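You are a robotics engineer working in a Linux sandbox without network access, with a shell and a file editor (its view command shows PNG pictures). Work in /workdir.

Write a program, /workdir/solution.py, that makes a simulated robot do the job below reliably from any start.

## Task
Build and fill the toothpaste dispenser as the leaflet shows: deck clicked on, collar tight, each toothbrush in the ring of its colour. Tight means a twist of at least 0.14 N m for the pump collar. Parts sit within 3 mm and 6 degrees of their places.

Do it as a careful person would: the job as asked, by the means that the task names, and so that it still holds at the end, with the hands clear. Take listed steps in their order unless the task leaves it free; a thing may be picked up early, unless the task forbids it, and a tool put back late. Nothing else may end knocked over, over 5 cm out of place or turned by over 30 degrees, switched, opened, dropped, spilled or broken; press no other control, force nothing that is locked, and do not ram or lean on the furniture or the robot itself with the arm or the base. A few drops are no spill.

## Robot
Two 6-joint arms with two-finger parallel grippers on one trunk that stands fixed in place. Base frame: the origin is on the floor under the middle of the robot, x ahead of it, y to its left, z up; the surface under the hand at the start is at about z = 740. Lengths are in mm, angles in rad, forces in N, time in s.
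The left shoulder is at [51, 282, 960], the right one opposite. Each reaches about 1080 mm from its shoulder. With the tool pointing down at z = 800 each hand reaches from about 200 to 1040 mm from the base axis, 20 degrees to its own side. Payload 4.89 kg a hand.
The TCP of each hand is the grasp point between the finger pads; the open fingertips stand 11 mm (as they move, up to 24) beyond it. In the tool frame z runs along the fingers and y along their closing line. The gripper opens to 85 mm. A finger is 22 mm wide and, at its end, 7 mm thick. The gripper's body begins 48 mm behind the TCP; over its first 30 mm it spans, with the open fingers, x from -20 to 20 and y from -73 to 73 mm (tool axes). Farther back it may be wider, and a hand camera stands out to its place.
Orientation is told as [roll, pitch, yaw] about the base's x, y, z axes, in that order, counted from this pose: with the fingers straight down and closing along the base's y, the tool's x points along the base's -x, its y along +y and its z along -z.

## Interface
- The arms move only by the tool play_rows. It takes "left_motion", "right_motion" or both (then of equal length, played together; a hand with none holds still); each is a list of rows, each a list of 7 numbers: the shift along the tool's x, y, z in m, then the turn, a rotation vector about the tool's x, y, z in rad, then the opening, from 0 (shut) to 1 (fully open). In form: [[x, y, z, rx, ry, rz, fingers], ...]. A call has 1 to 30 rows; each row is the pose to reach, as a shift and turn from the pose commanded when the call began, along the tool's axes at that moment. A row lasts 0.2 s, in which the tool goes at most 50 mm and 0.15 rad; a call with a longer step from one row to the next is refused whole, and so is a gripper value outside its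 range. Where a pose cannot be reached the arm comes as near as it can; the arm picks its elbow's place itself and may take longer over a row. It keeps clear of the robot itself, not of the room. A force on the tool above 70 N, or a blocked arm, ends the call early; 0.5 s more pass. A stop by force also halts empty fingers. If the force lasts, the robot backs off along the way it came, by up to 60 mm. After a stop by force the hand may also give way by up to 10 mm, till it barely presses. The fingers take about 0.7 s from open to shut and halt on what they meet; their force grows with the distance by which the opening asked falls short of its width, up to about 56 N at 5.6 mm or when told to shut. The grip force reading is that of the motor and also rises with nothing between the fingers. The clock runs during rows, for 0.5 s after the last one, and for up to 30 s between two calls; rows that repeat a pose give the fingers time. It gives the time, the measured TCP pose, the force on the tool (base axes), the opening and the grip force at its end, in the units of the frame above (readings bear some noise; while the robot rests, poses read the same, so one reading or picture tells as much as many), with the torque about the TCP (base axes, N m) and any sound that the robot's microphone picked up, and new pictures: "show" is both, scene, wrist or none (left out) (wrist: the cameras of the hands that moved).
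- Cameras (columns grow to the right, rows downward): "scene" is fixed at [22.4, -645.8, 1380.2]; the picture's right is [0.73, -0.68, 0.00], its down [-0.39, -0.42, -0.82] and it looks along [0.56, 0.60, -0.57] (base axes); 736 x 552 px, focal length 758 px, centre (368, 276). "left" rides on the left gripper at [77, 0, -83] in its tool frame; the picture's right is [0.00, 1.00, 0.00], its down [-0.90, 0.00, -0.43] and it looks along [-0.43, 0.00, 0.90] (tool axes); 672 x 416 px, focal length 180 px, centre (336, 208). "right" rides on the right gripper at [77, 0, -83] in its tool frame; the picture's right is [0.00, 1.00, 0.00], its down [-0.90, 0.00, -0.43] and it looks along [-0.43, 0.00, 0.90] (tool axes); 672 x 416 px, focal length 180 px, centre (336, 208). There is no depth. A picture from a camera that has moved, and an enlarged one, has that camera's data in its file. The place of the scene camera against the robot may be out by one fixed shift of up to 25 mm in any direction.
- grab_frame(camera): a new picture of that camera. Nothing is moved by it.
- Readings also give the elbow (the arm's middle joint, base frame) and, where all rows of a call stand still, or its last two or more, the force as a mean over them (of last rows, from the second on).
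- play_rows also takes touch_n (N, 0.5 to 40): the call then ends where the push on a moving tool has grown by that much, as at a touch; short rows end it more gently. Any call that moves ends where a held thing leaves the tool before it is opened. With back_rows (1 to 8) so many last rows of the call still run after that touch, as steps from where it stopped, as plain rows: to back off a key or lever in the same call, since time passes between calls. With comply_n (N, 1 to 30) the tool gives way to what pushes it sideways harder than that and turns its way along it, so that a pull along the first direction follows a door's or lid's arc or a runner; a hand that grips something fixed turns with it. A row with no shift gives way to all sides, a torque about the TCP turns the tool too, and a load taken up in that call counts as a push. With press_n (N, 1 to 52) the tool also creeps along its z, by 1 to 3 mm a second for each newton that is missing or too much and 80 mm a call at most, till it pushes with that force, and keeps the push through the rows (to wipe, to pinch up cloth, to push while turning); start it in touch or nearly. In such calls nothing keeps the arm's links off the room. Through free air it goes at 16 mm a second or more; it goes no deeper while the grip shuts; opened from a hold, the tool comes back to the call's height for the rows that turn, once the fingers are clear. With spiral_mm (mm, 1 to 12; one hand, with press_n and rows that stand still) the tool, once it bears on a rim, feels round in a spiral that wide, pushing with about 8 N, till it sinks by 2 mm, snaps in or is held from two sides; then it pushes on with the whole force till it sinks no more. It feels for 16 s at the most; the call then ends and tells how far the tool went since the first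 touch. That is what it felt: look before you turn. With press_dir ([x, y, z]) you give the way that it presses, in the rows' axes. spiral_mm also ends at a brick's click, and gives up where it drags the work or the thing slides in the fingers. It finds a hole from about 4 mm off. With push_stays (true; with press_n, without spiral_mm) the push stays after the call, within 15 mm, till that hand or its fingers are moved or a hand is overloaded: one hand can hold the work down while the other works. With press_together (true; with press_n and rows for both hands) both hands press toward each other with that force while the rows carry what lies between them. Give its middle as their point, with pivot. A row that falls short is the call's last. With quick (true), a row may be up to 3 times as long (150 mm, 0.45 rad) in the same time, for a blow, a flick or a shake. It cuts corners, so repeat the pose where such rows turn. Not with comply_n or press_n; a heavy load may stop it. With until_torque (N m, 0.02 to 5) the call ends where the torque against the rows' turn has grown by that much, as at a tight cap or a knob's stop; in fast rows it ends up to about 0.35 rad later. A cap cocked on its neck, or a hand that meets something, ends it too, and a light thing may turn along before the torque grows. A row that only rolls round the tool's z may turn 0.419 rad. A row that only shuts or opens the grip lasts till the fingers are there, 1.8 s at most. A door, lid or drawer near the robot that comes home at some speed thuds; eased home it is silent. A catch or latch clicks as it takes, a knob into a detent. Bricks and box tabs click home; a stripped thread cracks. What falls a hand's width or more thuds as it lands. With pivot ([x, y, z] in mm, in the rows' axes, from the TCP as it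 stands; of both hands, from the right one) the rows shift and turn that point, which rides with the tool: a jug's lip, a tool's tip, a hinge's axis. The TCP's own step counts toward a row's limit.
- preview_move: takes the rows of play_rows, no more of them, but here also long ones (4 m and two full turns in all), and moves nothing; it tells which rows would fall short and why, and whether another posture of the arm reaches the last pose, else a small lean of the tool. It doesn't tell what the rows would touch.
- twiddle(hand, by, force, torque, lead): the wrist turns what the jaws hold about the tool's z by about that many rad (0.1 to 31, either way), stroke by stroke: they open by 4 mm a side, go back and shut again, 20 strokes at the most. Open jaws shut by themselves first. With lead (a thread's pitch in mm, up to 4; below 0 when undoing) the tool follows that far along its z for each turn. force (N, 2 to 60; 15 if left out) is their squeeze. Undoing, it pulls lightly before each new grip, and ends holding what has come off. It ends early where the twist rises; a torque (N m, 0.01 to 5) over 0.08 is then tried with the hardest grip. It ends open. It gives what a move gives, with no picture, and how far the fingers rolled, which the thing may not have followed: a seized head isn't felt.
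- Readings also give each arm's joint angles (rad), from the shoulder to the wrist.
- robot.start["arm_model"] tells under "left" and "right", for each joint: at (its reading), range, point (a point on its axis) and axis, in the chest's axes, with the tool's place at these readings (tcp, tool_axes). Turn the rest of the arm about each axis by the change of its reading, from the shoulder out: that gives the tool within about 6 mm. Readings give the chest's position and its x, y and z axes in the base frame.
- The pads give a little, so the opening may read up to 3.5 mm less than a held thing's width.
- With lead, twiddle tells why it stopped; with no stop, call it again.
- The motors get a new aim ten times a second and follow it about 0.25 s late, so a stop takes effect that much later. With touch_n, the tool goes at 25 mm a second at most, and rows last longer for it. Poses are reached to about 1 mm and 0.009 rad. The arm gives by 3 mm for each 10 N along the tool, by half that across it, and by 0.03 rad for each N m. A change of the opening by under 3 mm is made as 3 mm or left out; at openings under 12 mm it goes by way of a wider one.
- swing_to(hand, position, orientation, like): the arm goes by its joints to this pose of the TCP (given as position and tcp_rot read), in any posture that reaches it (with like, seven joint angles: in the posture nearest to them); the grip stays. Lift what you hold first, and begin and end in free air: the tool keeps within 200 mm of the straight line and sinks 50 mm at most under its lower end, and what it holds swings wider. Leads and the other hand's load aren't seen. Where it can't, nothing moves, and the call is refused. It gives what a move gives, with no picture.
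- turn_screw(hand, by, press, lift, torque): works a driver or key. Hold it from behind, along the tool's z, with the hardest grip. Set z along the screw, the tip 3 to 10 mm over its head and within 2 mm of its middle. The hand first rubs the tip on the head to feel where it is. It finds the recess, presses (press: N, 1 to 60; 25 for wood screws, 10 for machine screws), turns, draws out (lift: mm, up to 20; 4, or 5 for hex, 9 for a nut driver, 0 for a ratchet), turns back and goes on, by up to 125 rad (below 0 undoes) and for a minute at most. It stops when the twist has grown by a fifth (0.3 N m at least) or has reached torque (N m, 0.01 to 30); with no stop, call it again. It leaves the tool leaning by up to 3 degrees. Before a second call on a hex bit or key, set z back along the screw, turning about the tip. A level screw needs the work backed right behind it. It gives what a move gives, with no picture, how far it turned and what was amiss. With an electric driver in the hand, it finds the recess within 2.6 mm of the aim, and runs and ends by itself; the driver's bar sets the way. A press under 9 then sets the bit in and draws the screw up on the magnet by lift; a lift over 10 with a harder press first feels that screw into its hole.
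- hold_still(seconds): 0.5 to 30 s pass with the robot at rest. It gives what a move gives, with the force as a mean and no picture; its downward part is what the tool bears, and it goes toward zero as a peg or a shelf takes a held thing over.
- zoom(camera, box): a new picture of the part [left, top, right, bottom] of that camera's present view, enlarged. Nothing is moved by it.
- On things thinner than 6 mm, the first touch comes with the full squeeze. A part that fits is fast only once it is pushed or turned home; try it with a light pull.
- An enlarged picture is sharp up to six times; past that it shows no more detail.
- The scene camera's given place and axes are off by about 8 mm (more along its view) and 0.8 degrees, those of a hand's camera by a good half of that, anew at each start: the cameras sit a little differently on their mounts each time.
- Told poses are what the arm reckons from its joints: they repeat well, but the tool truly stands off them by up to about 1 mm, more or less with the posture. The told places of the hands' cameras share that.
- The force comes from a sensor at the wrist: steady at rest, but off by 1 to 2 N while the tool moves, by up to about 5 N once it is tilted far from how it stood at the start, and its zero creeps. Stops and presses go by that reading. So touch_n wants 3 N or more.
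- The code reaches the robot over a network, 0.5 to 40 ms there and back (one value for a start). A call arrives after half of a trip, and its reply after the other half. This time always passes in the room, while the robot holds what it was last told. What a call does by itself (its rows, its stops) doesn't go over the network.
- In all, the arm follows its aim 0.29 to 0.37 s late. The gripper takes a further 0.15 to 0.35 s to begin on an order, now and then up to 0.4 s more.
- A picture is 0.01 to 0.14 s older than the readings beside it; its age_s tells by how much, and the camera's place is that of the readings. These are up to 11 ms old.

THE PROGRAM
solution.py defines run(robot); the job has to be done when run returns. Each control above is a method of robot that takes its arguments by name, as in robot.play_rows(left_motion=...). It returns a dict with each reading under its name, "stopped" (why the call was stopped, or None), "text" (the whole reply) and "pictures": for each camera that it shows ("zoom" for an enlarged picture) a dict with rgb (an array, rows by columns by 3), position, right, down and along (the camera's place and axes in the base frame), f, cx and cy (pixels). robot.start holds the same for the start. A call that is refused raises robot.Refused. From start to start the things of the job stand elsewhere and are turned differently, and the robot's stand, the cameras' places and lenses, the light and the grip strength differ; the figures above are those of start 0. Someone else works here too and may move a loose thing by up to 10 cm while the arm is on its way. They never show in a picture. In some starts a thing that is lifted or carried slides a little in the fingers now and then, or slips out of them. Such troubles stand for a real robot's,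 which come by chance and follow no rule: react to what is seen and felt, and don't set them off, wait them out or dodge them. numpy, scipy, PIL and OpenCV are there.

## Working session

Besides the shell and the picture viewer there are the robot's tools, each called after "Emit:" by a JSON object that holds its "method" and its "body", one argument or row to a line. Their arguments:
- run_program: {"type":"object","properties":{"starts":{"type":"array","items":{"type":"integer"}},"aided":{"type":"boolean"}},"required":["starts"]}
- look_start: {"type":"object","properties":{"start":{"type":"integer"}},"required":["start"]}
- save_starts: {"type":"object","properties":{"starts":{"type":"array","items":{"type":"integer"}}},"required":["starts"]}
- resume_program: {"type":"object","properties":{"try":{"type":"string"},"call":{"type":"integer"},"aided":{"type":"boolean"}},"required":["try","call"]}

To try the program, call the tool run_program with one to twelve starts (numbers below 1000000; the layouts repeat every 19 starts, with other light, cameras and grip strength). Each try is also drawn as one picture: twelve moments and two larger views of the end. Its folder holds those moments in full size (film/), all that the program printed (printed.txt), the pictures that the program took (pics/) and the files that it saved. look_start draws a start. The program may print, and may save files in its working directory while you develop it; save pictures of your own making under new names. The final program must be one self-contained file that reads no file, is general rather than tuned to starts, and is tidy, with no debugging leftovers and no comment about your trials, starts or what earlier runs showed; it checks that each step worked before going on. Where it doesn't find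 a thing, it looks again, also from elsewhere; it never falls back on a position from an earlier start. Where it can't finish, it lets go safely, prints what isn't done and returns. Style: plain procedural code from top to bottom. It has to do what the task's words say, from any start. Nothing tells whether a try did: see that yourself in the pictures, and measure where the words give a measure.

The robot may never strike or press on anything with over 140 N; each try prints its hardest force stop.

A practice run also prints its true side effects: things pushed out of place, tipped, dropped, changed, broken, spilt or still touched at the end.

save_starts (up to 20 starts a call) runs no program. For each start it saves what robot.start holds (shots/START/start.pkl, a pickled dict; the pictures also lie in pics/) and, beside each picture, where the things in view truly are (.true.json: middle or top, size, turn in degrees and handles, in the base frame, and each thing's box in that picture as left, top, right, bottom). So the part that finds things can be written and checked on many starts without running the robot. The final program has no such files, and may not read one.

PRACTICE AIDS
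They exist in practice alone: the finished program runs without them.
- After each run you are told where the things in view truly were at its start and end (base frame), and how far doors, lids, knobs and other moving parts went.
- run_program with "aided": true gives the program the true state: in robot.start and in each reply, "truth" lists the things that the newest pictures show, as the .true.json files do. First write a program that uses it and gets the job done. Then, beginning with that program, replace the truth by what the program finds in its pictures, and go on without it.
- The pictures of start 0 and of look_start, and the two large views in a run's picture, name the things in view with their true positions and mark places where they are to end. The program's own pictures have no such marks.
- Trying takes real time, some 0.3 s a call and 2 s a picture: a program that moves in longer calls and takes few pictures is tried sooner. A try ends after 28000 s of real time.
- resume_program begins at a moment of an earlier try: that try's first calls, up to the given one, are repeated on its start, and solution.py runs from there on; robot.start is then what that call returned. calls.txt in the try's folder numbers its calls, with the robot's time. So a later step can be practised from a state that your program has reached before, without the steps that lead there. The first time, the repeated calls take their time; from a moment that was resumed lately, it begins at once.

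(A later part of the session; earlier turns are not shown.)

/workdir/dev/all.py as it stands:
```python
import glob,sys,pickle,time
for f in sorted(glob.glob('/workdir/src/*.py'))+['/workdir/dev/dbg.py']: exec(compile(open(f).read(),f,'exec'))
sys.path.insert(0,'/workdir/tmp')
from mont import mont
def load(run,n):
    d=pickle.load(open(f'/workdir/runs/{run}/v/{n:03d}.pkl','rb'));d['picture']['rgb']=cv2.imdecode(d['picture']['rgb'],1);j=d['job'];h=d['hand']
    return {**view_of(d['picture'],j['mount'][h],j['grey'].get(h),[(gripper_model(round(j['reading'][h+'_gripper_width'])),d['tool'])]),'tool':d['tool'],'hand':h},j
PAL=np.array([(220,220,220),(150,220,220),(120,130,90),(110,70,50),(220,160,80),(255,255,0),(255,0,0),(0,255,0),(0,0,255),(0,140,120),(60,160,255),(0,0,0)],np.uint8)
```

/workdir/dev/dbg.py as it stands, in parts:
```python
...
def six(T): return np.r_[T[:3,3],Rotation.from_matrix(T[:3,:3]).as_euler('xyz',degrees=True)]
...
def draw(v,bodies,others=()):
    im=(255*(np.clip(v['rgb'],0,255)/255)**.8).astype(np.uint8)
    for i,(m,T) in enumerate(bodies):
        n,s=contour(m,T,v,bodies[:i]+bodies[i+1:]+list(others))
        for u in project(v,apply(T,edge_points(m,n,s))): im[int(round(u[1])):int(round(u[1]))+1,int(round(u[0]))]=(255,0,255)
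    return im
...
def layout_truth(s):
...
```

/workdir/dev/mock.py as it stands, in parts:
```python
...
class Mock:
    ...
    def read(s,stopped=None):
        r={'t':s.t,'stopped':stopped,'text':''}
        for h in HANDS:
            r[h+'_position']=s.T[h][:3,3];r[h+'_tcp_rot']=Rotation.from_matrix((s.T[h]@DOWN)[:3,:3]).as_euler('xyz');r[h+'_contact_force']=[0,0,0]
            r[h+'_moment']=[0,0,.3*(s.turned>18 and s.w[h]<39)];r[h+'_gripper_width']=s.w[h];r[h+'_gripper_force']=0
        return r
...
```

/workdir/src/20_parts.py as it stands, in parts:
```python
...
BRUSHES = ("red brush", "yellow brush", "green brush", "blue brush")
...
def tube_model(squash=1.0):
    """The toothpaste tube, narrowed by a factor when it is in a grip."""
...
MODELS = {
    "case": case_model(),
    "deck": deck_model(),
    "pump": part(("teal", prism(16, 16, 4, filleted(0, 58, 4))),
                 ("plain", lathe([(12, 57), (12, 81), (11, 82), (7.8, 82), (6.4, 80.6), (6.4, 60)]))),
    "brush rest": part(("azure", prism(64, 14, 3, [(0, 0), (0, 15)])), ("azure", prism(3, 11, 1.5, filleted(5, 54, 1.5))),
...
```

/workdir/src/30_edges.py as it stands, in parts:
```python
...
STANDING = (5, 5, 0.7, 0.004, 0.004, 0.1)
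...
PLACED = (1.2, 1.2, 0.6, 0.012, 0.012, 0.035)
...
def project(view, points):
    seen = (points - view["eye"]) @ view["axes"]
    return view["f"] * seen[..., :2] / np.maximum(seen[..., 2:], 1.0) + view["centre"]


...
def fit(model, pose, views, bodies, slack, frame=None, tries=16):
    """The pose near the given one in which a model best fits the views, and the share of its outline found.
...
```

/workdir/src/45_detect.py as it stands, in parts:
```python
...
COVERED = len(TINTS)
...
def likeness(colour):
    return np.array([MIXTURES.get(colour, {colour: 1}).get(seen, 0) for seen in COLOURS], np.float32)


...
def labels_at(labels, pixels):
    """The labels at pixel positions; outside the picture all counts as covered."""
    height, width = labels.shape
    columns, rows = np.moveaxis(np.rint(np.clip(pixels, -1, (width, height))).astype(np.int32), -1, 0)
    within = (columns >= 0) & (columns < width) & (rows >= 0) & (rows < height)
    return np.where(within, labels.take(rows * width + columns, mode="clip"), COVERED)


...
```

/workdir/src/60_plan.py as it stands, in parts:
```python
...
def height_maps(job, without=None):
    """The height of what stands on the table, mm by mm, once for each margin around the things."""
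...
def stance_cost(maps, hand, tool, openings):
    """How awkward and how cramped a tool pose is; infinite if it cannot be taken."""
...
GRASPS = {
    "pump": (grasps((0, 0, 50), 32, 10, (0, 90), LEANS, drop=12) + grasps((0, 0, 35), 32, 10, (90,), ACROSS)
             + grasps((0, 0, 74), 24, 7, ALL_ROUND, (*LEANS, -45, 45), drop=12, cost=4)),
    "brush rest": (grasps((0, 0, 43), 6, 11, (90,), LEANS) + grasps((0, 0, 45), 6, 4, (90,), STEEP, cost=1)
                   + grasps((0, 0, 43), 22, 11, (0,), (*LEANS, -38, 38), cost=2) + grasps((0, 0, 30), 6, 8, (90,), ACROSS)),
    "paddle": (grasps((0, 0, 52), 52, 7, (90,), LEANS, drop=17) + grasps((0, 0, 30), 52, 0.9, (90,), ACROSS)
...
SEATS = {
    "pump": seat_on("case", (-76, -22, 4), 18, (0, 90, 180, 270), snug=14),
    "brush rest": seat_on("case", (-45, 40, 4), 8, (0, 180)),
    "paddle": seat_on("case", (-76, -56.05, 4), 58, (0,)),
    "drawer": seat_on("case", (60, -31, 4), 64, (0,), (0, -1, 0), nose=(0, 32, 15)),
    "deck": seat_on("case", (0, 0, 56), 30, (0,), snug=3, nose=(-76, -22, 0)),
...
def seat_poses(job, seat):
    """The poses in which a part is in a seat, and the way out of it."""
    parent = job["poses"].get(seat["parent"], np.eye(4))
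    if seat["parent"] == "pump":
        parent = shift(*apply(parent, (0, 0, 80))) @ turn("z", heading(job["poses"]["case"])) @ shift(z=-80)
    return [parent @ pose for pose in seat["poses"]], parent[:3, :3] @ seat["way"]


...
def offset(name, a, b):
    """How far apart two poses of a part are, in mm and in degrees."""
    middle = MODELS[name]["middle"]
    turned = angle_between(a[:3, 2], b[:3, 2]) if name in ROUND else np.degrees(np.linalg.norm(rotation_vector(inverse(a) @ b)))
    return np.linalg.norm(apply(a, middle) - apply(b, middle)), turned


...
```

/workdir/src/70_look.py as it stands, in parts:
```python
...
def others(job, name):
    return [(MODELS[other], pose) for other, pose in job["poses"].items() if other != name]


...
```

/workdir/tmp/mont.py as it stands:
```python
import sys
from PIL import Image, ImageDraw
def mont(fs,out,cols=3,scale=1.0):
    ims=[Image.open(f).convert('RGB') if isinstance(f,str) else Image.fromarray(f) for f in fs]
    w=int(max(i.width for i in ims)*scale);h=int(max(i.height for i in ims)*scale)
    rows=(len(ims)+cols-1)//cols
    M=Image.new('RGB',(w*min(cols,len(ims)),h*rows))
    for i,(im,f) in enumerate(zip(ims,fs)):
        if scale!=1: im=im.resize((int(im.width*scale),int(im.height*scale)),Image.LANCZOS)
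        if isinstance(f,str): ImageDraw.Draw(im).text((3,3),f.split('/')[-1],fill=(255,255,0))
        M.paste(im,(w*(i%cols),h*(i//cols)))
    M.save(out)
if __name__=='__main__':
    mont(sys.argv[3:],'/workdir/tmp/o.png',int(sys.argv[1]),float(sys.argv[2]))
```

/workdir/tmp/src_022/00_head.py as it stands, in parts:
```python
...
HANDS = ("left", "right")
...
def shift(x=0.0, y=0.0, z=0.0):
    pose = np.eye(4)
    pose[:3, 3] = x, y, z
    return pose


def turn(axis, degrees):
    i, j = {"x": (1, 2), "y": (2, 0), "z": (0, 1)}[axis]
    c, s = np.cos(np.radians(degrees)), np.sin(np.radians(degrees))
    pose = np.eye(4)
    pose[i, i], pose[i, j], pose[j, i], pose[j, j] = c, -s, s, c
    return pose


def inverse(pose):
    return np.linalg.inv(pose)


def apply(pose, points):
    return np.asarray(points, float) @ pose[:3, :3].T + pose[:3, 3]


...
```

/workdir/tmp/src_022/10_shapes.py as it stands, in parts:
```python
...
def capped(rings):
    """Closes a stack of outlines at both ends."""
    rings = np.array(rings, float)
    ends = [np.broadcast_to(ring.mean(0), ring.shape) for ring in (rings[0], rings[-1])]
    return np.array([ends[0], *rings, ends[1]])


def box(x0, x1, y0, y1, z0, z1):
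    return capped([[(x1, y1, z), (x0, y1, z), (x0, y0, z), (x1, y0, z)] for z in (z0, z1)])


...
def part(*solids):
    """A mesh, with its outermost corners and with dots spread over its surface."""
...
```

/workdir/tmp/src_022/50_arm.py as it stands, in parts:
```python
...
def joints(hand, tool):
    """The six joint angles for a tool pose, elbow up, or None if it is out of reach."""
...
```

View /workdir/tmp/o.png

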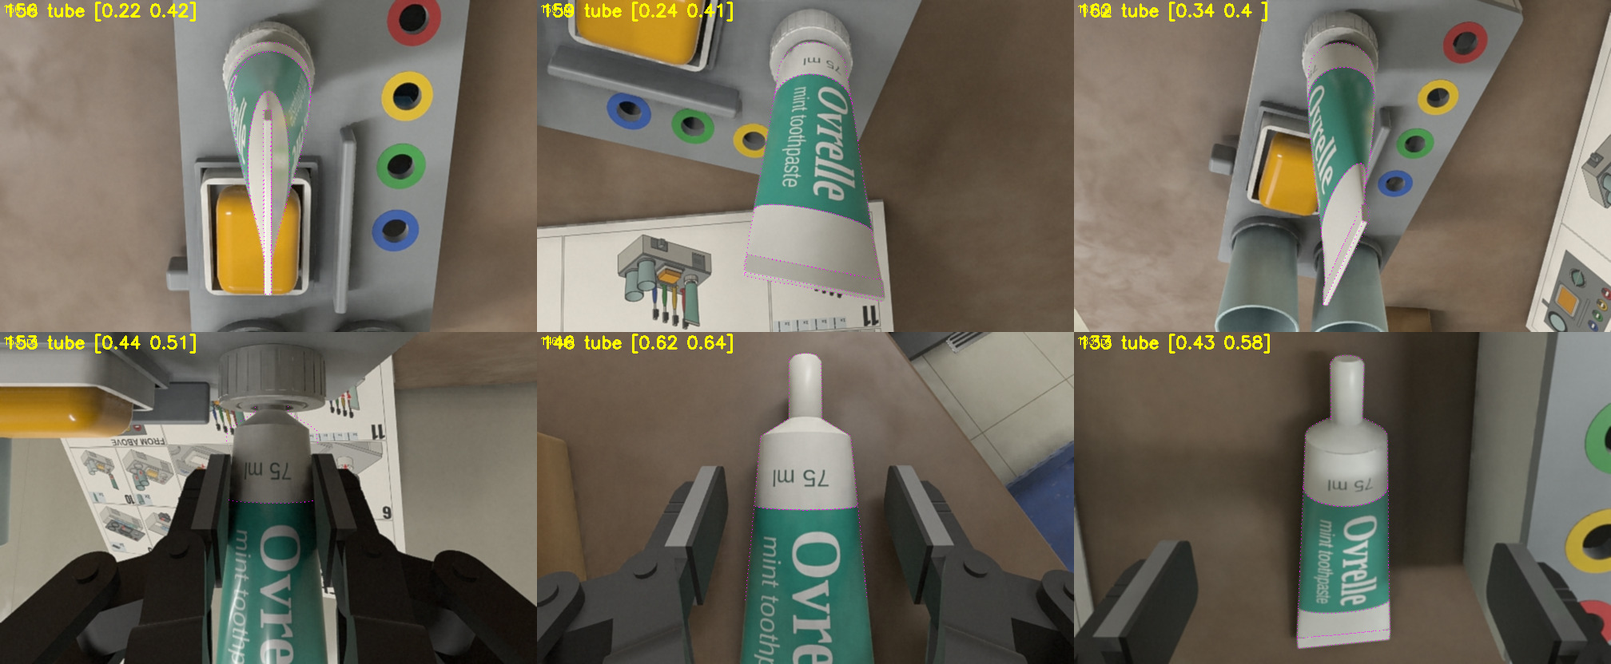

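```bash
cd /workdir/tmp && export OMP_NUM_THREADS=1 && cat > q.py <<'E'
exec(open('/workdir/dev/all.py').read())
for run,ns in (('025_start6',(156,159,162,175)),):
  for n in ns:
    v,j=load(run,n);out=[]
    for sq in (1,.97,.94,.91,.88,.85):
        p,f=fit(tube_model(sq),j['poses']['tube'],[v],others(j,'tube'),PLACED);out.append(f'{sq}:{f:.2f}({offset("tube",p,j["poses"]["tube"])[0]:.1f})')
    print(n,*out)
for run in ('025_start13','025_start16','025_start14','025_start0','025_start9'):
    j=pickle.load(open(f'/workdir/runs/{run}/cp/pump.pkl','rb'))
    print(run,'leaflet in case frame',six(inverse(j['poses']['case'])@j['poses']['leaflet']),six(j['poses']['case'])[[0,1,5]])
    j['poses']={k:v for k,v in j['poses'].items() if k in('case','leaflet','brush block',*BRUSHES)}
    maps=height_maps(j);(t,),way=seat_poses(j,SEATS['drawer'])
    for g in GRASPS['drawer']:
        for h in HANDS:
            tool=t@g['tool'];b=shift(*(way*68))@tool
            print('  ',h,six(g['tool']).round(),joints(h,shift(z=35)@b) is not None,joints(h,b) is not None and joints(h,b)[[2,5]],round(stance_cost(maps,h,b,(14,)),1))
E
python3 q.py; grep -h "placed tube" ../runs/025_start{0,8,9}/log.txt
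```

```text
156 1:0.22(0.9) 0.97:0.29(1.2) 0.94:0.21(0.6) 0.91:0.20(0.1) 0.88:0.17(0.3) 0.85:0.20(0.0)
159 1:0.24(0.8) 0.97:0.36(1.3) 0.94:0.27(1.3) 0.91:0.26(0.8) 0.88:0.27(1.0) 0.85:0.26(1.4)
162 1:0.34(1.2) 0.97:0.42(1.2) 0.94:0.47(0.8) 0.91:0.44(0.8) 0.88:0.39(0.6) 0.85:0.38(0.9)
175 1:0.29(1.6) 0.97:0.29(1.8) 0.94:0.22(1.2) 0.91:0.21(1.2) 0.88:0.19(0.3) 0.85:0.19(0.7)
025_start13 leaflet in case frame [  19.06 -315.89    0.      0.      0.     -0.45] [761.72 -45.93  87.04]
   left [ -0. -48.  32. 180.   0.  90.] False False inf
   right [ -0. -48.  32. 180.   0.  90.] False False inf
   left [  0. -43.  32. 180.  10.  90.] True [0.46 0.27] 1.6
   right [  0. -43.  32. 180.  10.  90.] True [0.36 0.39] 2.2
   left [  0. -40.  32. 180.  20.  90.] True [0.76 0.27] 0.5
   right [  0. -40.  32. 180.  20.  90.] True [0.69 0.39] 0.5
   left [ -0. -40.  36. 180.   0. 180.] False False inf
   right [ -0. -40.  36. 180.   0. 180.] False False inf
   left [ -0. -40.  36. 180.   0.   0.] False False inf
   right [ -0. -40.  36. 180.   0.   0.] False False inf
025_start16 leaflet in case frame [  44.96 -167.3     0.      0.      0.   -164.2 ] [ 641.87 -134.44   64.99]
   left [ -0. -48.  32. 180.   0.  90.] False False inf
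   right [ -0. -48.  32. 180.   0.  90.] True [1.17 0.63] inf
   left [  0. -43.  32. 180.  10.  90.] True [0.64 0.07] 4.2
   right [  0. -43.  32. 180.  10.  90.] True [1.31 0.65] 4.2
   left [  0. -40.  32. 180.  20.  90.] True [0.9  0.07] inf
   right [  0. -40.  32. 180.  20.  90.] True [1.41 0.67] inf
   left [ -0. -40.  36. 180.   0. 180.] False False inf
   right [ -0. -40.  36. 180.   0. 180.] True [ 1.19 -0.94] inf
   left [ -0. -40.  36. 180.   0.   0.] False False inf
   right [ -0. -40.  36. 180.   0.   0.] True [1.19 2.2 ] inf
025_start14 leaflet in case frame [-147.09 -152.72   -0.      0.      0.    179.68] [663.37 -69.52  93.06]
   left [ -0. -48.  32. 180.   0.  90.] True [0.82 0.41] inf
   right [ -0. -48.  32. 180.   0.  90.] True [0.83 0.3 ] inf
   left [  0. -43.  32. 180.  10.  90.] True [1.04 0.43] inf
   right [  0. -43.  32. 180.  10.  90.] True [1.06 0.31] inf
   left [  0. -40.  32. 180.  20.  90.] True [1.19 0.43] inf
   right [  0. -40.  32. 180.  20.  90.] True [1.22 0.32] inf
   left [ -0. -40.  36. 180.   0. 180.] True [0.86 1.99] inf
   right [ -0. -40.  36. 180.   0. 180.] True [ 0.87 -1.27] inf
   left [ -0. -40.  36. 180.   0.   0.] True [ 0.86 -1.16] inf
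   right [ -0. -40.  36. 180.   0.   0.] True [0.87 1.87] inf
025_start0 leaflet in case frame [ -40.86 -186.56    0.      0.      0.   -178.21] [565.24   4.2   86.73]
   left [ -0. -48.  32. 180.   0.  90.] True [1.34 0.27] 0.0
   right [ -0. -48.  32. 180.   0.  90.] True [1.08 0.52] 0.1
   left [  0. -43.  32. 180.  10.  90.] True [1.5  0.28] 0.1
   right [  0. -43.  32. 180.  10.  90.] True [1.24 0.54] 0.2
   left [  0. -40.  32. 180.  20.  90.] True [1.63 0.29] 0.5
   right [  0. -40.  32. 180.  20.  90.] True [1.37 0.55] 0.5
   left [ -0. -40.  36. 180.   0. 180.] True [1.37 1.84] 0.5
   right [ -0. -40.  36. 180.   0. 180.] True [ 1.11 -1.05] 0.4
   left [ -0. -40.  36. 180.   0.   0.] True [ 1.37 -1.3 ] 0.4
   right [ -0. -40.  36. 180.   0.   0.] True [1.11 2.09] 0.5
025_start9 leaflet in case frame [ 107.5  -166.     -0.      0.      0.   -173.12] [ 774.17 -212.94   78.44]
   left [ -0. -48.  32. 180.   0.  90.] False False inf
   right [ -0. -48.  32. 180.   0.  90.] True [0.48 0.32] 1.4
   left [  0. -43.  32. 180.  10.  90.] False False inf
   right [  0. -43.  32. 180.  10.  90.] True [0.81 0.33] 0.4
   left [  0. -40.  32. 180.  20.  90.] False False inf
   right [  0. -40.  32. 180.  20.  90.] True [1.01 0.33] 0.8
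   left [ -0. -40.  36. 180.   0. 180.] False False inf
   right [ -0. -40.  36. 180.   0. 180.] True [ 0.55 -1.25] inf
   left [ -0. -40.  36. 180.   0.   0.] False False inf
   right [ -0. -40.  36. 180.   0.   0.] True [0.55 1.89] inf
[942s c155] placed tube 12.822087229321278 1.3203370333283908
[960s c157] placed tube 12.039553065862082 3.9119788368086743
[968s c158] placed tube 13.662683120481672 4.1161619212145
[984s c160] placed tube 1.5799247912201435 0.8013611141151162
[1046s c167] placed tube 6.7170733960076845 1.0322354700135494
[1063s c169] placed tube 9.077131484913457 2.4899363742681286
[1068s c171] placed tube 6.382053631146014 1.9912442985245937
[1084s c172] placed tube 1.9310784346091667 0.24494326202883301
[1142s c175] placed tube 1.685096116918165 0.529098450226827
```

```bash
cd /workdir/tmp && export OMP_NUM_THREADS=1 && grep -H "identify leaflet" ../runs/02[25]*/log.txt | cut -c9-130; cat > q.py <<'E'
exec(open('/workdir/dev/all.py').read())
ims=[]
for f in sorted(glob.glob('/workdir/runs/02[25]*/cp/pump.pkl')):
    j=pickle.load(open(f,'rb'));L=inverse(j['poses']['leaflet'])@j['poses']['case']
    print(f.split('/')[3],(-apply(L,MODELS['case']['corners'][::2])[:,1]).round(),round(L[0,3]),j['table'].ravel())
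for run in ('025_start13','025_start14','025_start16'):
    j=pickle.load(open(f'/workdir/runs/{run}/cp/pump.pkl','rb'))
    n0=min(int(f[-7:-4]) for f in glob.glob(f'/workdir/runs/{run}/v/*.jpg'))
    for n in (n0-8,n0-7,n0-2):
        v,_=load(run,n);ims.append(cv2.dilate(draw(v,[(MODELS['leaflet'],j['poses']['leaflet'])]),np.ones((2,2))))
mont(ims,'/workdir/tmp/o.png',3,1)
E
python3 q.py
```

```text
022_start1/log.txt:[108s c12] identify leaflet 0.26 [853.09 -44.85 740.     0.     0.   -90.54]
022_start2/log.txt:[113s c13] identify leaflet 0.25 [ 914.14 -280.78  740.      0.      0.    -79.87]
022_start3/log.txt:[106s c13] identify leaflet 0.29 [ 806.97 -150.21  740.      0.      0.   -102.76]
022_start4/log.txt:[108s c13] identify leaflet 0.32 [821.55  62.73 740.     0.     0.   -91.58]
022_start7/log.txt:[111s c13] identify leaflet 0.27 [891.46   6.23 740.     0.     0.   -89.54]
025_start0/log.txt:[108s c15] identify leaflet 0.24 [749.16 -47.24 740.     0.     0.   -91.49]
025_start13/log.txt:[113s c15] identify leaflet 0.25 [1078.17  -43.19  740.      0.      0.     86.59]
025_start14/log.txt:[106s c15] identify leaflet 0.25 [ 823.72 -208.26  740.      0.      0.    -87.26]
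025_start16/log.txt:[106s c15] identify leaflet 0.27 [ 812.49 -164.44  740.      0.      0.    -99.21]
025_start5/log.txt:[104s c15] identify leaflet 0.32 [828.14  13.89 740.     0.     0.   -95.48]
025_start6/log.txt:[112s c15] identify leaflet 0.23 [ 927.81 -118.82  740.      0.      0.    -83.14]
025_start8/log.txt:[111s c15] identify leaflet 0.3 [ 809.78 -110.78  740.      0.      0.    -91.29]
025_start9/log.txt:[110s c15] identify leaflet 0.19 [ 958.35 -140.9   740.      0.      0.    -94.68]
022_start1 [246. 121. 230. 104.] 55 [ 410. -740. 1105.  620.]
022_start2 [141.  21. 211.  90.] -139 [ 515. -835. 1205.  520.]
022_start3 [227. 101. 228. 102.] 40 [ 360. -835. 1055.  515.]
022_start4 [270. 144. 276. 150.] 97 [ 360. -685. 1055.  665.]
022_start7 [150.  34. 240. 123.] -7 [ 460. -635. 1155.  720.]
025_start0 [126. 252. 119. 244.] -47 [ 310. -690. 1005.  670.]
025_start13 [-252. -378. -254. -380.] -22 [ 465. -685. 1155.  665.]
025_start14 [ 90. 216.  91. 217.] -146 [ 410. -835. 1105.  515.]
025_start16 [145. 266.  80. 202.] -2 [ 365. -835. 1055.  515.]
025_start5 [315. 190. 276. 152.] 23 [ 365. -690. 1055.  665.]
025_start6 [187.  70. 278. 162.] -101 [ 460. -735. 1155.  615.]
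025_start8 [266. 142. 225. 101.] 37 [ 365. -785. 1055.  570.]
025_start9 [129. 254. 101. 226.] 87 [ 515. -840. 1205.  515.]
```

View /workdir/tmp/o.png

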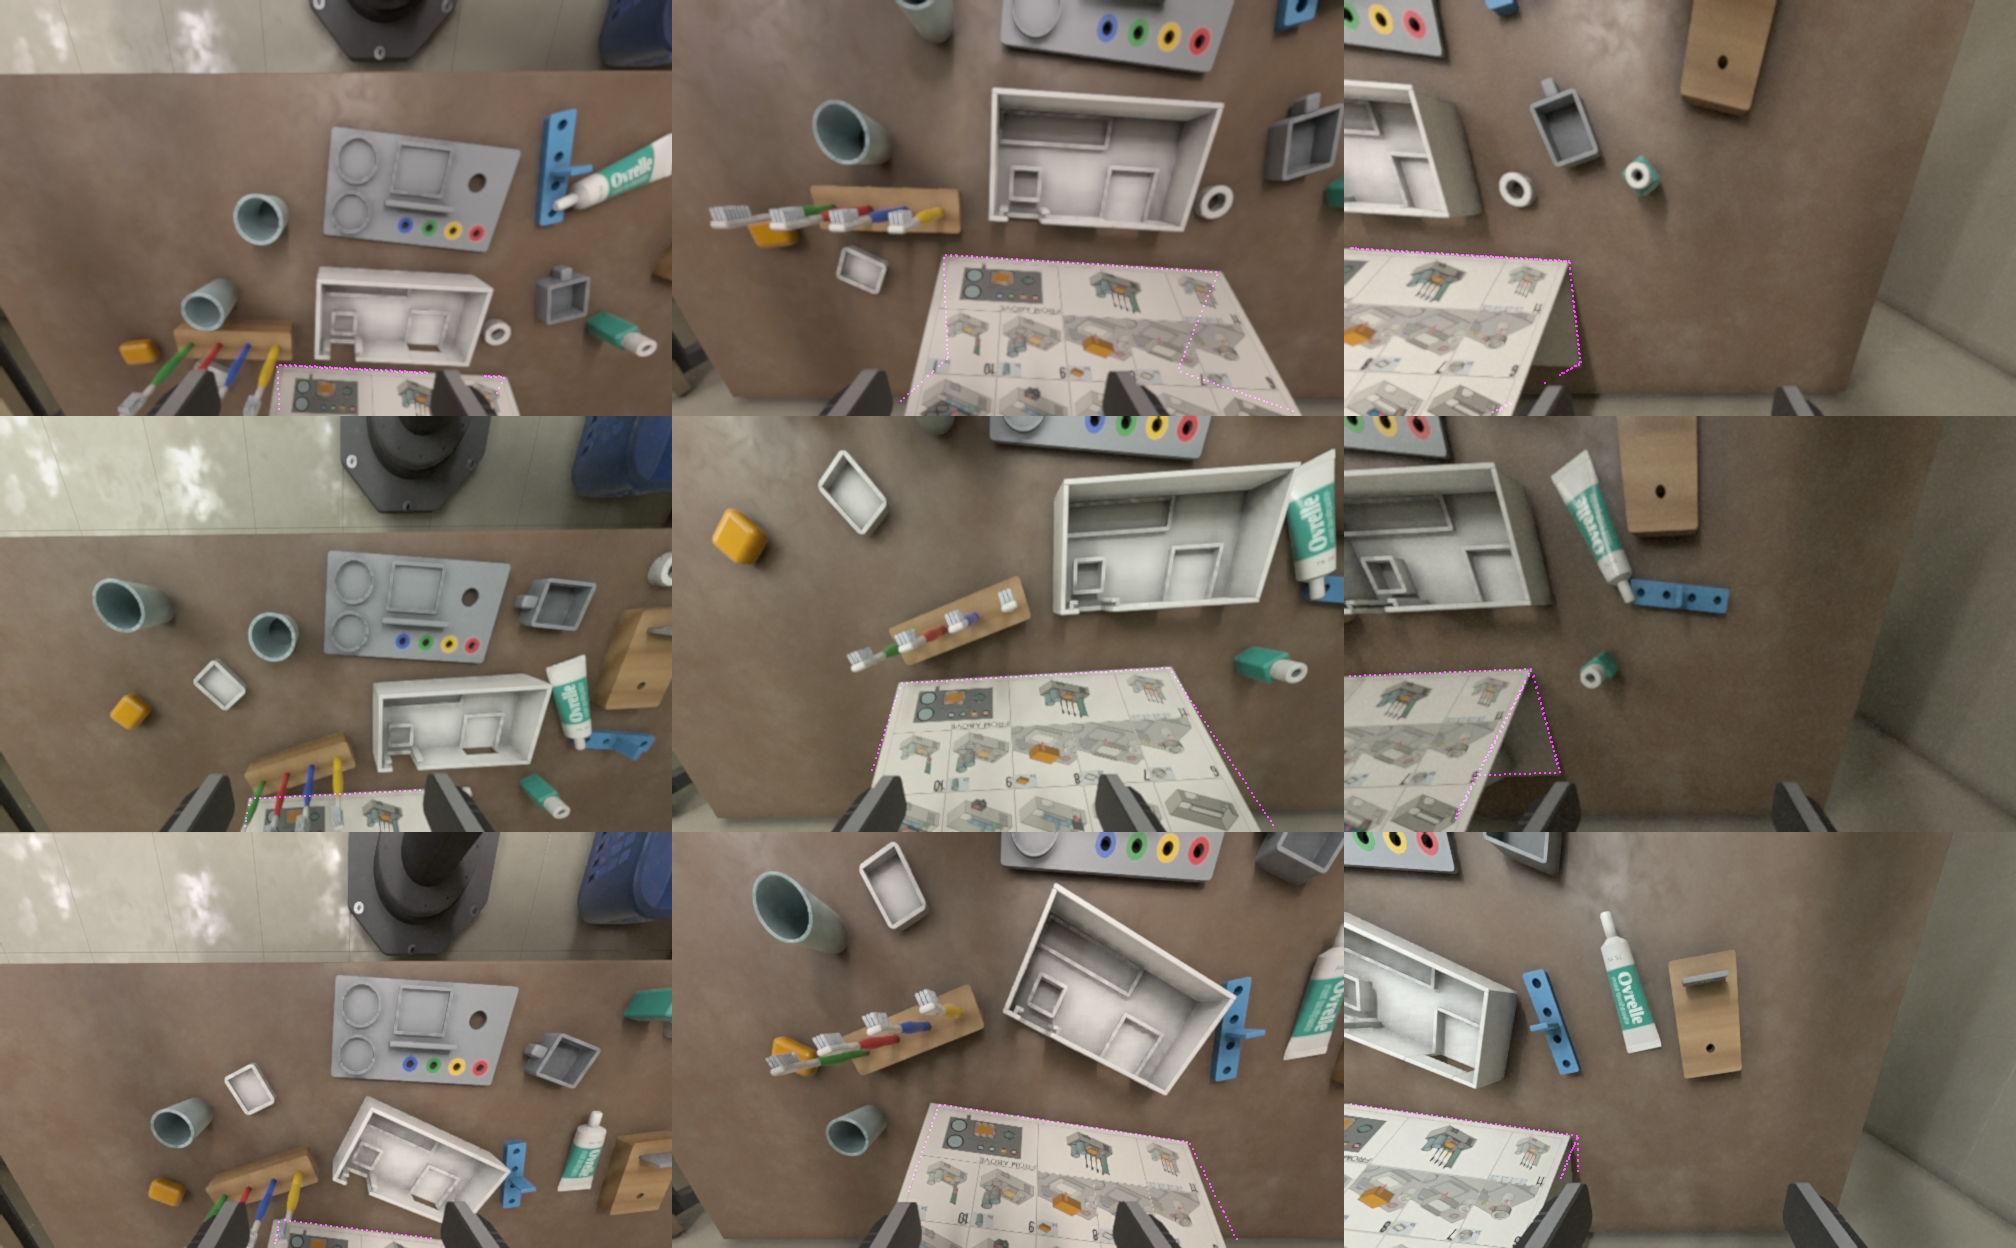

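```bash
cd /workdir/tmp && export OMP_NUM_THREADS=1 && grep -B1 "placed tube" ../runs/025_start{0,8}/log.txt | grep fit | cut -c9-120; grep -h -E "gripped tube|crimp" ../runs/025_start{0,8,9}/log.txt; cat > q.py <<'E'
exec(open('/workdir/dev/all.py').read())
import re
def scaled(sx,sy):
    global part
    p=part;part=lambda *s:p(*[(c,x*(1,sy,1)) for c,x in s]);m=tube_model(sx);part=p;return m
M={(a,b):scaled(a,b) for a in (1,.96,.92,.88) for b in (1.08,1,.96,.92,.88)}
ims=[]
for run in ('025_start6','025_start0'):
  L=open(f'/workdir/runs/{run}/log.txt').read();ns=[int(x) for x in re.findall(r'fit#(\d+) tube.*\n.*placed',L)][:3]
  for n in ns:
    v,j=load(run,n);out=[]
    for k,m in M.items():
        p,f=fit(m,j['poses']['tube'],[v],others(j,'tube'),(.6,.6,.4,.02,.02,.05),j['poses']['tube']@shift(z=12),tries=10);out.append((round(f,2),k,round(offset("tube",p,j["poses"]["tube"])[0],1),p))
    out.sort(key=lambda x:-x[0]);print(n,*[tuple(map(str,o[:3])) for o in out[:4]],[o[0] for o in out if o[1]==(1,1)])
    ims.append(draw(v,[(MODELS['tube'],j['poses']['tube'])]))
mont(ims,'/workdir/tmp/o.png',3,1)
E
python3 q.py | tr -d "'" & cat > q2.py <<'E'
exec(open('/workdir/dev/all.py').read())
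tips=np.array([(x,y,z) for x in (-3,0,3) for y in (-8,-10) for z in (162,171,180)])
for f in sorted(glob.glob('/workdir/runs/02[25]*/cp/pump.pkl')):
    run=f.split('/')[3];j=pickle.load(open(f,'rb'));T=layout_truth(int(run.split('start')[1]))
    n0=min(int(f[-7:-4]) for f in glob.glob(f'/workdir/runs/{run}/v/*.jpg'))
    V=[load(run,n)[0] for n in range(n0-8,n0)];out=[]
    for b in BRUSHES:
        p=j['poses'][b];ok=p[:3,0]@T[b][:3,0]>0
        if not ok: p=p@turn('z',180)
        s=[]
        for roll in (0,180):
            l=np.array([labels_at(v['labels'],project(v,apply(p@turn('z',roll),tips))) for v in V]);s.append(likeness('plain')[l].sum()/(l!=COVERED).sum())
        out.append(f"{'' if ok else 'WRONG'}{s[0]:.2f}/{s[1]:.2f}")
    print(run,*out)
E
python3 q2.py; wait
```

```text
025_start0/log.txt-[942s c155]   fit#135 tube [0.19 0.38] d [ -0.35  -4.9  -11.84] [ 0.66 -1.03 -0.5 ]
025_start0/log.txt-[960s c157]   fit#138 tube [0.18 0.38] d [-5.25 -5.61 -9.27] [ 1.87 -2.59 -2.25]
025_start0/log.txt-[968s c158]   fit#141 tube [0.24 0.39] d [  7.98   0.23 -11.09] [ 0.27  4.06 -0.63]
025_start0/log.txt-[984s c160]   fit#144 tube [0.35 0.38] d [-1.04  1.19 -0.04] [-0.4   0.06 -0.69]
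025_start8/log.txt-[1046s c167]   fit#145 tube [0.33 0.38] d [ 0.11 -1.37 -6.58] [ 0.55 -0.12 -0.87]
025_start8/log.txt-[1063s c169]   fit#148 tube [0.24 0.4 ] d [ 5.48  0.86 -7.19] [-0.15  2.38 -0.72]
025_start8/log.txt-[1068s c171]   fit#151 tube [0.27 0.4 ] d [ 2.54  3.76 -4.49] [-1.21  1.08 -1.16]
025_start8/log.txt-[1084s c172]   fit#154 tube [0.35 0.38] d [-1.07  1.61 -0.01] [-0.07 -0.06 -0.23]
[899s c149] gripped tube 28.9 35.3 [ 2.8 -0.2  0.8]
[937s c153] crimp 2.0 49.6 [-0.9 -0.3  0.4]
[979s c158] crimp 2.7 0.1 [-0.2  0.  -0.1]
[998s c161] gripped tube 29.9 44.7 [-1.4  1.1  6.2]
[1040s c165] crimp 2.1 47.4 [-0.5  0.1  0.5]
[1079s c171] crimp 2.1 48.0 [ 0.3 -0.1  1. ]
[1040s c166] gripped tube 30.4 33.1 [-0.9 -0.4  4.3]
[1079s c169] gripped tube 30.4 34.3 [ 1.6 -0.1  3.9]
[1137s c173] crimp 2.0 21.2 [-0.3 -0.5  0.2]
022_start1 0.98/0.32 0.99/0.28 1.00/0.10 0.94/0.24
022_start2 1.00/0.39 1.00/0.48 0.98/0.40 1.00/0.19
022_start3 0.98/0.22 0.96/0.31 0.99/0.22 0.97/0.19
022_start4 1.00/0.37 0.98/0.14 1.00/0.41 0.98/0.14
022_start7 1.00/0.30 0.98/0.46 1.00/0.17 0.79/0.15
025_start0 0.91/0.15 1.00/0.06 0.99/0.43 0.97/0.00
025_start13 0.98/0.25 1.00/0.19 1.00/0.25 1.00/0.00
025_start14 1.00/0.00 0.96/0.35 1.00/0.03 0.98/0.18
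025_start16 0.97/0.07 1.00/0.61 1.00/0.11 1.00/0.00
025_start5 1.00/0.04 1.00/0.27 1.00/0.00 1.00/0.02
025_start6 1.00/0.02 1.00/0.00 0.97/0.00 0.98/0.00
025_start8 0.98/0.07 1.00/0.02 0.98/0.03 0.98/0.00
025_start9 0.88/0.06 1.00/0.00 0.97/0.16 1.00/0.13
156 (0.44, (0.96, 0.92), 1.0) (0.41, (0.96, 0.96), 1.1) (0.39, (0.96, 0.88), 1.0) (0.39, (0.92, 0.92), 1.2) [np.float64(0.25)]
159 (0.36, (0.96, 1), 1.3) (0.31, (0.96, 1.08), 1.0) (0.29, (0.96, 0.88), 0.8) (0.29, (0.92, 0.88), 0.5) [np.float64(0.23)]
162 (0.45, (0.92, 1), 0.7) (0.44, (0.96, 1), 1.0) (0.42, (0.88, 1), 0.5) (0.4, (0.96, 0.92), 0.8) [np.float64(0.35)]
135 (0.32, (0.92, 1), 0.7) (0.32, (0.92, 0.92), 0.6) (0.32, (0.88, 1), 0.1) (0.31, (0.88, 0.96), 0.4) [np.float64(0.24)]
138 (0.38, (0.92, 0.88), 0.7) (0.36, (0.92, 0.92), 0.8) (0.35, (0.88, 0.88), 0.4) (0.34, (0.92, 1), 1.1) [np.float64(0.17)]
141 (0.35, (0.92, 0.96), 0.8) (0.33, (0.92, 1), 0.7) (0.32, (0.92, 0.92), 0.9) (0.31, (0.92, 1.08), 0.7) [np.float64(0.24)]
```

View /workdir/tmp/o.png

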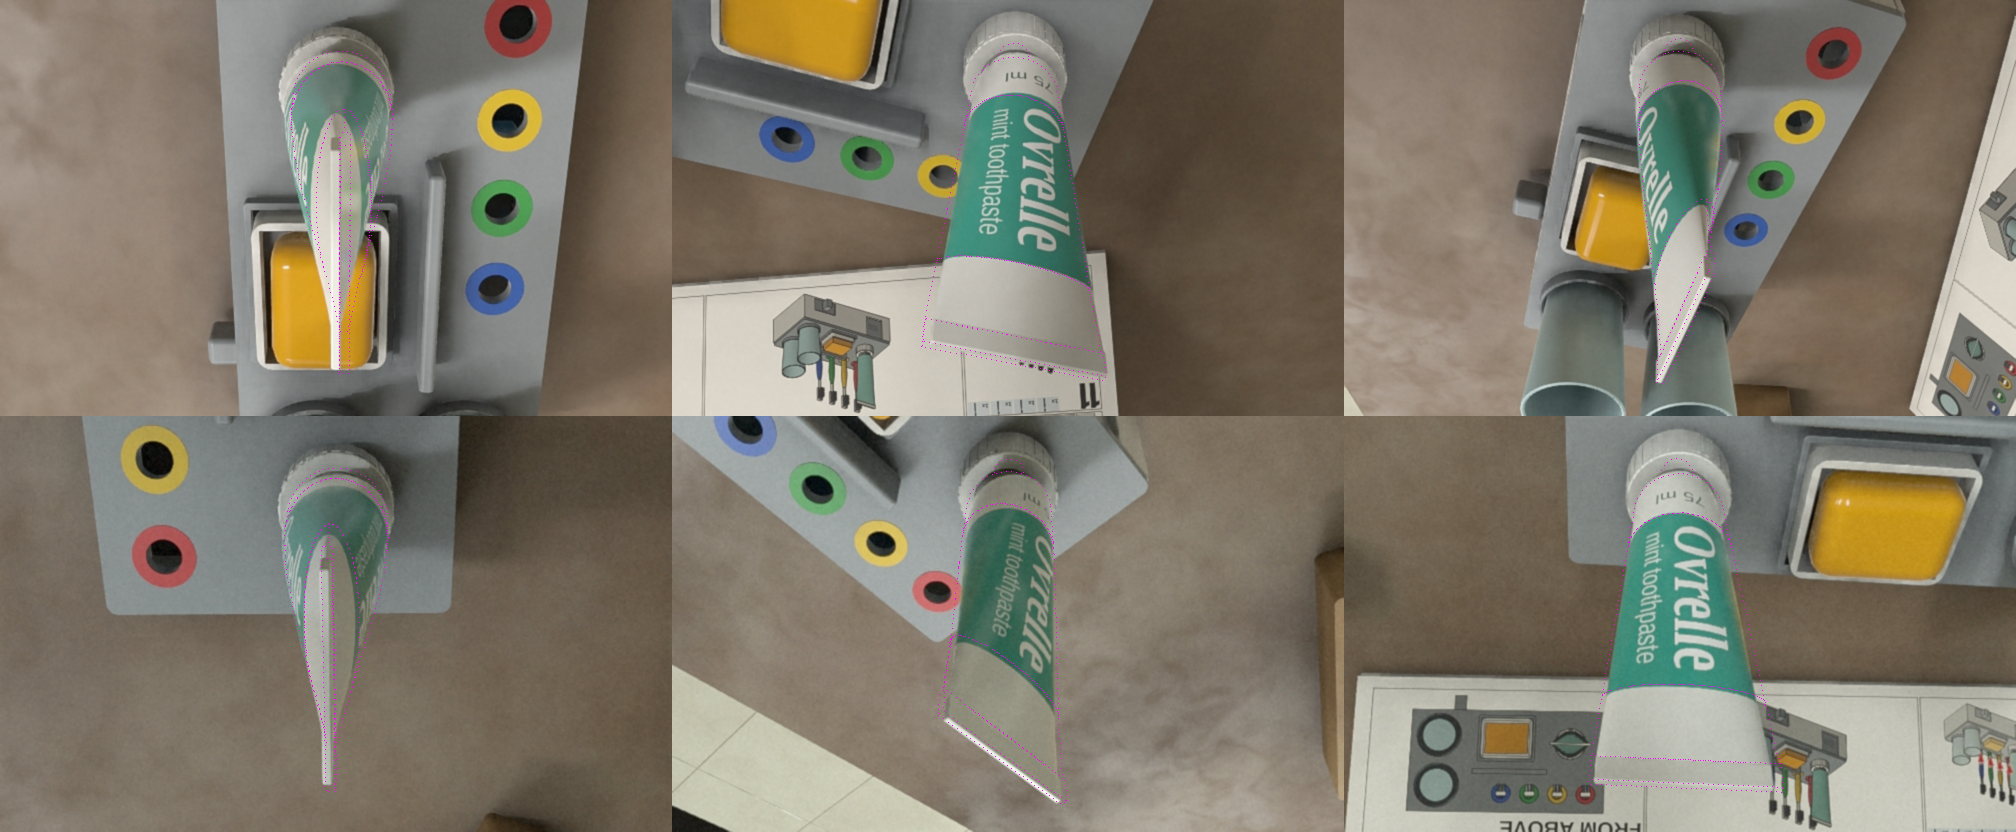

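```bash
cd /workdir/tmp && export OMP_NUM_THREADS=1 && cat > q.py <<'E'
exec(open('/workdir/dev/all.py').read())
def leaf(w,lean,d): 
    t=np.tan(np.radians(lean));return part(("paper", capped([box(-w, w, t * z, t * z + 2, z, z)[1] for z in range(0, 267, 133)])),("any", box(-w, w, 3, d, 0, 2)))
for run in sys.argv[1:]:
    j=pickle.load(open(f'/workdir/runs/{run}/cp/pump.pkl','rb'))
    n0=min(int(f[-7:-4]) for f in glob.glob(f'/workdir/runs/{run}/v/*.jpg'))
    V=[load(run,n)[0] for n in range(n0-8,n0)];p=j['poses']['leaflet'];out=[]
    if p[0,1]<0: p=p@shift(0,190,0)@turn('z',180)
    for w,lean in itertools.product((204,207,210,213),(22,25,28)):
        q,f=fit(leaf(w,lean,190),p,V,[(MODELS['case'],j['poses']['case'])],STANDING,tries=8);out.append((round(float(f),2),w,lean,six(inverse(p)@q)[[0,1,5]]))
    out.sort(key=lambda x:-x[0]);print(run,*out[:4],sep='\n  ')
E
python3 q.py 025_start13 025_start14 > a.txt & python3 q.py 025_start16 025_start5; wait; cat a.txt; python3 mont.py 2 0.8 ../runs/025_start13/v/{056,058}.jpg ../runs/025_start13/film/{09,10}*
```

```text
025_start16
  (0.53, 204, 28, array([ 5.42,  1.32, -0.13]))
  (0.43, 204, 25, array([ 5.38,  1.17, -0.15]))
  (0.42, 207, 28, array([ 2.41, -0.42, -0.09]))
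  (0.42, 210, 28, array([-0.33, -0.35, -0.07]))
025_start5
  (0.55, 210, 28, array([-0.78, -0.77, -0.13]))
  (0.52, 207, 28, array([ 2.54, -1.33, -0.18]))
  (0.47, 207, 25, array([ 4.31, -1.52,  0.17]))
  (0.46, 213, 28, array([-3.59, -1.19, -0.22]))
025_start13
  (0.48, 210, 28, array([-0.19,  3.03,  0.15]))
  (0.42, 213, 28, array([-4.13,  3.98, -0.16]))
  (0.38, 207, 28, array([ 2.06,  3.55, -0.08]))
  (0.37, 210, 25, array([-0.15,  0.74,  0.01]))
025_start14
  (0.46, 210, 28, array([0.16, 2.56, 0.06]))
  (0.37, 207, 28, array([-4.51,  0.32, -0.17]))
  (0.36, 213, 28, array([-1.72, -0.4 ,  0.18]))
  (0.35, 210, 25, array([0.  , 0.04, 0.01]))
```

View /workdir/tmp/o.png

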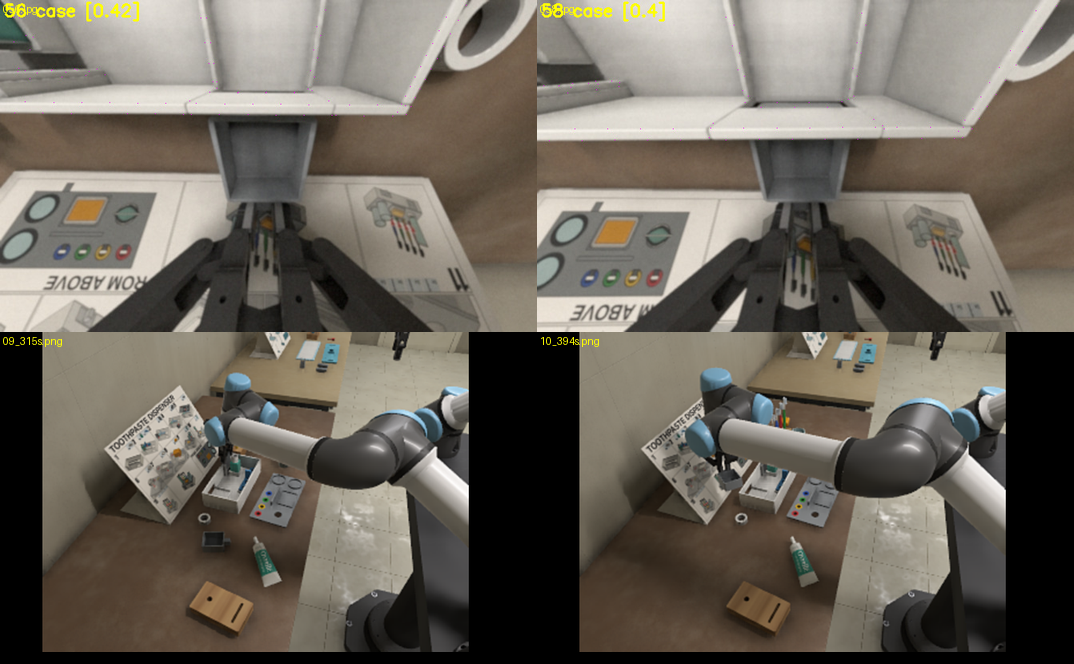

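```bash
cd /workdir/tmp && export OMP_NUM_THREADS=1 && sed -i 's/(204,207,210,213),(22,25,28)/(210,),(27,28,29,30,32)/; s/tries=8/tries=16/' q.py && (python3 q.py 025_start13 025_start14 > a.txt & python3 q.py 025_start16 025_start5; wait; cat a.txt) | tr -d '\n' | sed 's/array//g; s/  */ /g; s/025_/\n/g'; cp -r ../src src_025
```

```text
start16 (0.43, 210, 30, ([ 2.79, -2.22, -0.11])) (0.42, 210, 28, ([-0.33, -0.35, -0.07])) (0.42, 210, 29, ([-0.47, -1.81, -0.14])) (0.4, 210, 27, ([-0.34, 1.01, -0.04]))
start5 (0.57, 210, 28, ([-1.01, -0.4 , -0.15])) (0.56, 210, 29, ([-1.02, -2.29, -0.17])) (0.54, 210, 27, ([-0.68, 0.38, -0.12])) (0.53, 210, 30, ([-1.33, -3.08, -0.45]))
start13 (0.49, 210, 29, ([-0.19, 1.21, 0.04])) (0.48, 210, 30, ([-0.23, -0.61, -0.01])) (0.47, 210, 28, ([-0.21, 2.82, 0.08])) (0.45, 210, 27, ([-0.29, 4.56, 0.04]))
start14 (0.47, 210, 30, ([ 0.11, -1.54, 0.08])) (0.46, 210, 29, ([0.1 , 0.41, 0.05])) (0.45, 210, 28, ([0.13, 2.34, 0.03])) (0.37, 210, 27, ([0.58, 0.53, 0.1 ]))
```

```bash
cd /workdir; for s in 0 5 6 8 9 13 16; do echo -n "$s: "; grep -E "=== transfer" runs/025_start$s/log.txt | head -19 | sed -E 's/.*transfer ([a-z ]+) (l|r)(eft|ight) ([0-9.]+) .*\] (.*)/\1:\2\4:\5/; s/:None/*/; s/:(case|deck|pump|soap holder)$//' | tr '\n' ','; echo; grep -h "final twist\|no twist" runs/025_start$s/log.txt | cut -c1-150; done; grep -h "placed" runs/025*/log.txt | grep -v tube | awk '{d=$(NF-1);a=$NF; if(d>1.8||a>3) print}' | cut -c1-100; grep -h "gripped.*beaker" runs/025*/log.txt | awk '{printf "%s/%s ",$6,$7}'
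```

```text
0: pump:l0.6,brush rest:l1.4,paddle:l0.3,drawer:l1.3,deck:l0.3,collar:l1.2,soap holder:r0.4,soap:r0.1,first beaker:r0.1,second beaker:r0.1,tube:l9.5,red brush:r1.1,yellow brush:r2.3,green brush:r1.5,blue brush:r1.5,
[682s c110] final twist [0.12 0.13 0.15 0.17 0.15 0.17 0.22]
5: pump:l0.4,brush rest:l0.4,paddle:l0.1,deck:l0.2*,first beaker:r1.1*,drawer:l2.0,deck:l0.1,collar:l1.2,soap holder:r0.5,soap:r0.2,first beaker:r0.0,second beaker:r0.0,tube:l11.2*,tube:l11.2*,tube:l11.2*,tube:l11.2*,tube:l11.2*,tube:l11.2*,tube:l11.2*,
[786s c130] final twist [0.1  0.13 0.12 0.14 0.16 0.18 0.19 0.19]
6: pump:l0.6,brush rest:l1.3,paddle:l0.0,deck:l1.0*,drawer:l1.6,deck:l0.2,collar:l1.3,soap holder:r0.4,soap:r0.1,soap:r0.1,first beaker:r0.0,second beaker:r0.0,tube:l5.4,tube:l2.7,tube:l2.7,tube:l2.7,
[797s c146] no twist [0.05 0.05 0.05 0.05 0.03 0.03 0.04 0.05 0.05 0.06 0.05 0.04 0.05 0.06 0.05 0.06 0.02 0.01 0.03 0.05]
[985s c146] final twist [0.07 0.08 0.08 0.11 0.13 0.13 0.16 0.18 0.22]
8: pump:l0.4,brush rest:l1.4,paddle:l0.1,deck:r0.4*,drawer:l1.5,deck:l0.1,collar:l1.2,soap holder:r0.4,soap:r0.2,first beaker:r0.0,second beaker:r0.0,tube:l5.6,red brush:r0.3,yellow brush:r1.5,green brush:r1.2,blue brush:r1.2,
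[771s c122] final twist [0.16 0.18 0.18 0.18 0.18 0.2 ]
9: pump:l7.3,brush rest:r1.7,paddle:r2.0,drawer:l1.6*,drawer:r1.4,deck:r0.3,collar:r5.2,collar:r1.2,soap holder:r0.5,soap:r0.1,first beaker:r0.0,second beaker:r0.0,tube:l5.8*,tube:l5.5,red brush:r0.6,yellow brush:r1.8,green brush:r1.5,blue brush:r1.5,
[824s c126] final twist [0.13 0.14 0.16 0.17 0.2  0.19]
13: pump:l0.8,brush rest:l1.7,paddle:l1.1,drawer:l2.5,
16: pump:l0.5,brush rest:l1.3,paddle:l0.6,collar:l1.3*,collar:l1.3*,collar:l1.2*,collar:l1.2*,collar:l1.2*,collar:l1.2*,collar:l1.2*,collar:l1.2*,collar:l1.2*,collar:l1.2*,collar:l1.2*,collar:l1.2*,
[351s c78] placed paddle 3.332539880993671 1.207653016881087
[894s c150] placed soap 1.8038335904319462 1.4284437808796768
[201s c62] placed pump 2.039043085135998 1.5832159943518864
[300s c78] placed paddle 3.346643097590766 1.239028721086432
[875s c141] placed soap 3.1752702733735374 0.6161105937516281
[884s c143] placed soap 2.606924951157905 1.7296176220798376
[1186s c186] placed yellow brush 2.14055069841059 0.19435080781429412
[916s c147] placed soap 2.105776523077333 2.566483423281826
53.0/35.2 53.4/32.4 53.1/17.9 53.1/17.8 53.1/17.8 53.2/25.5 52.8/20.8 53.6/31.5 53.6/31.2 53.6/23.8 53.2/22.4 
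```

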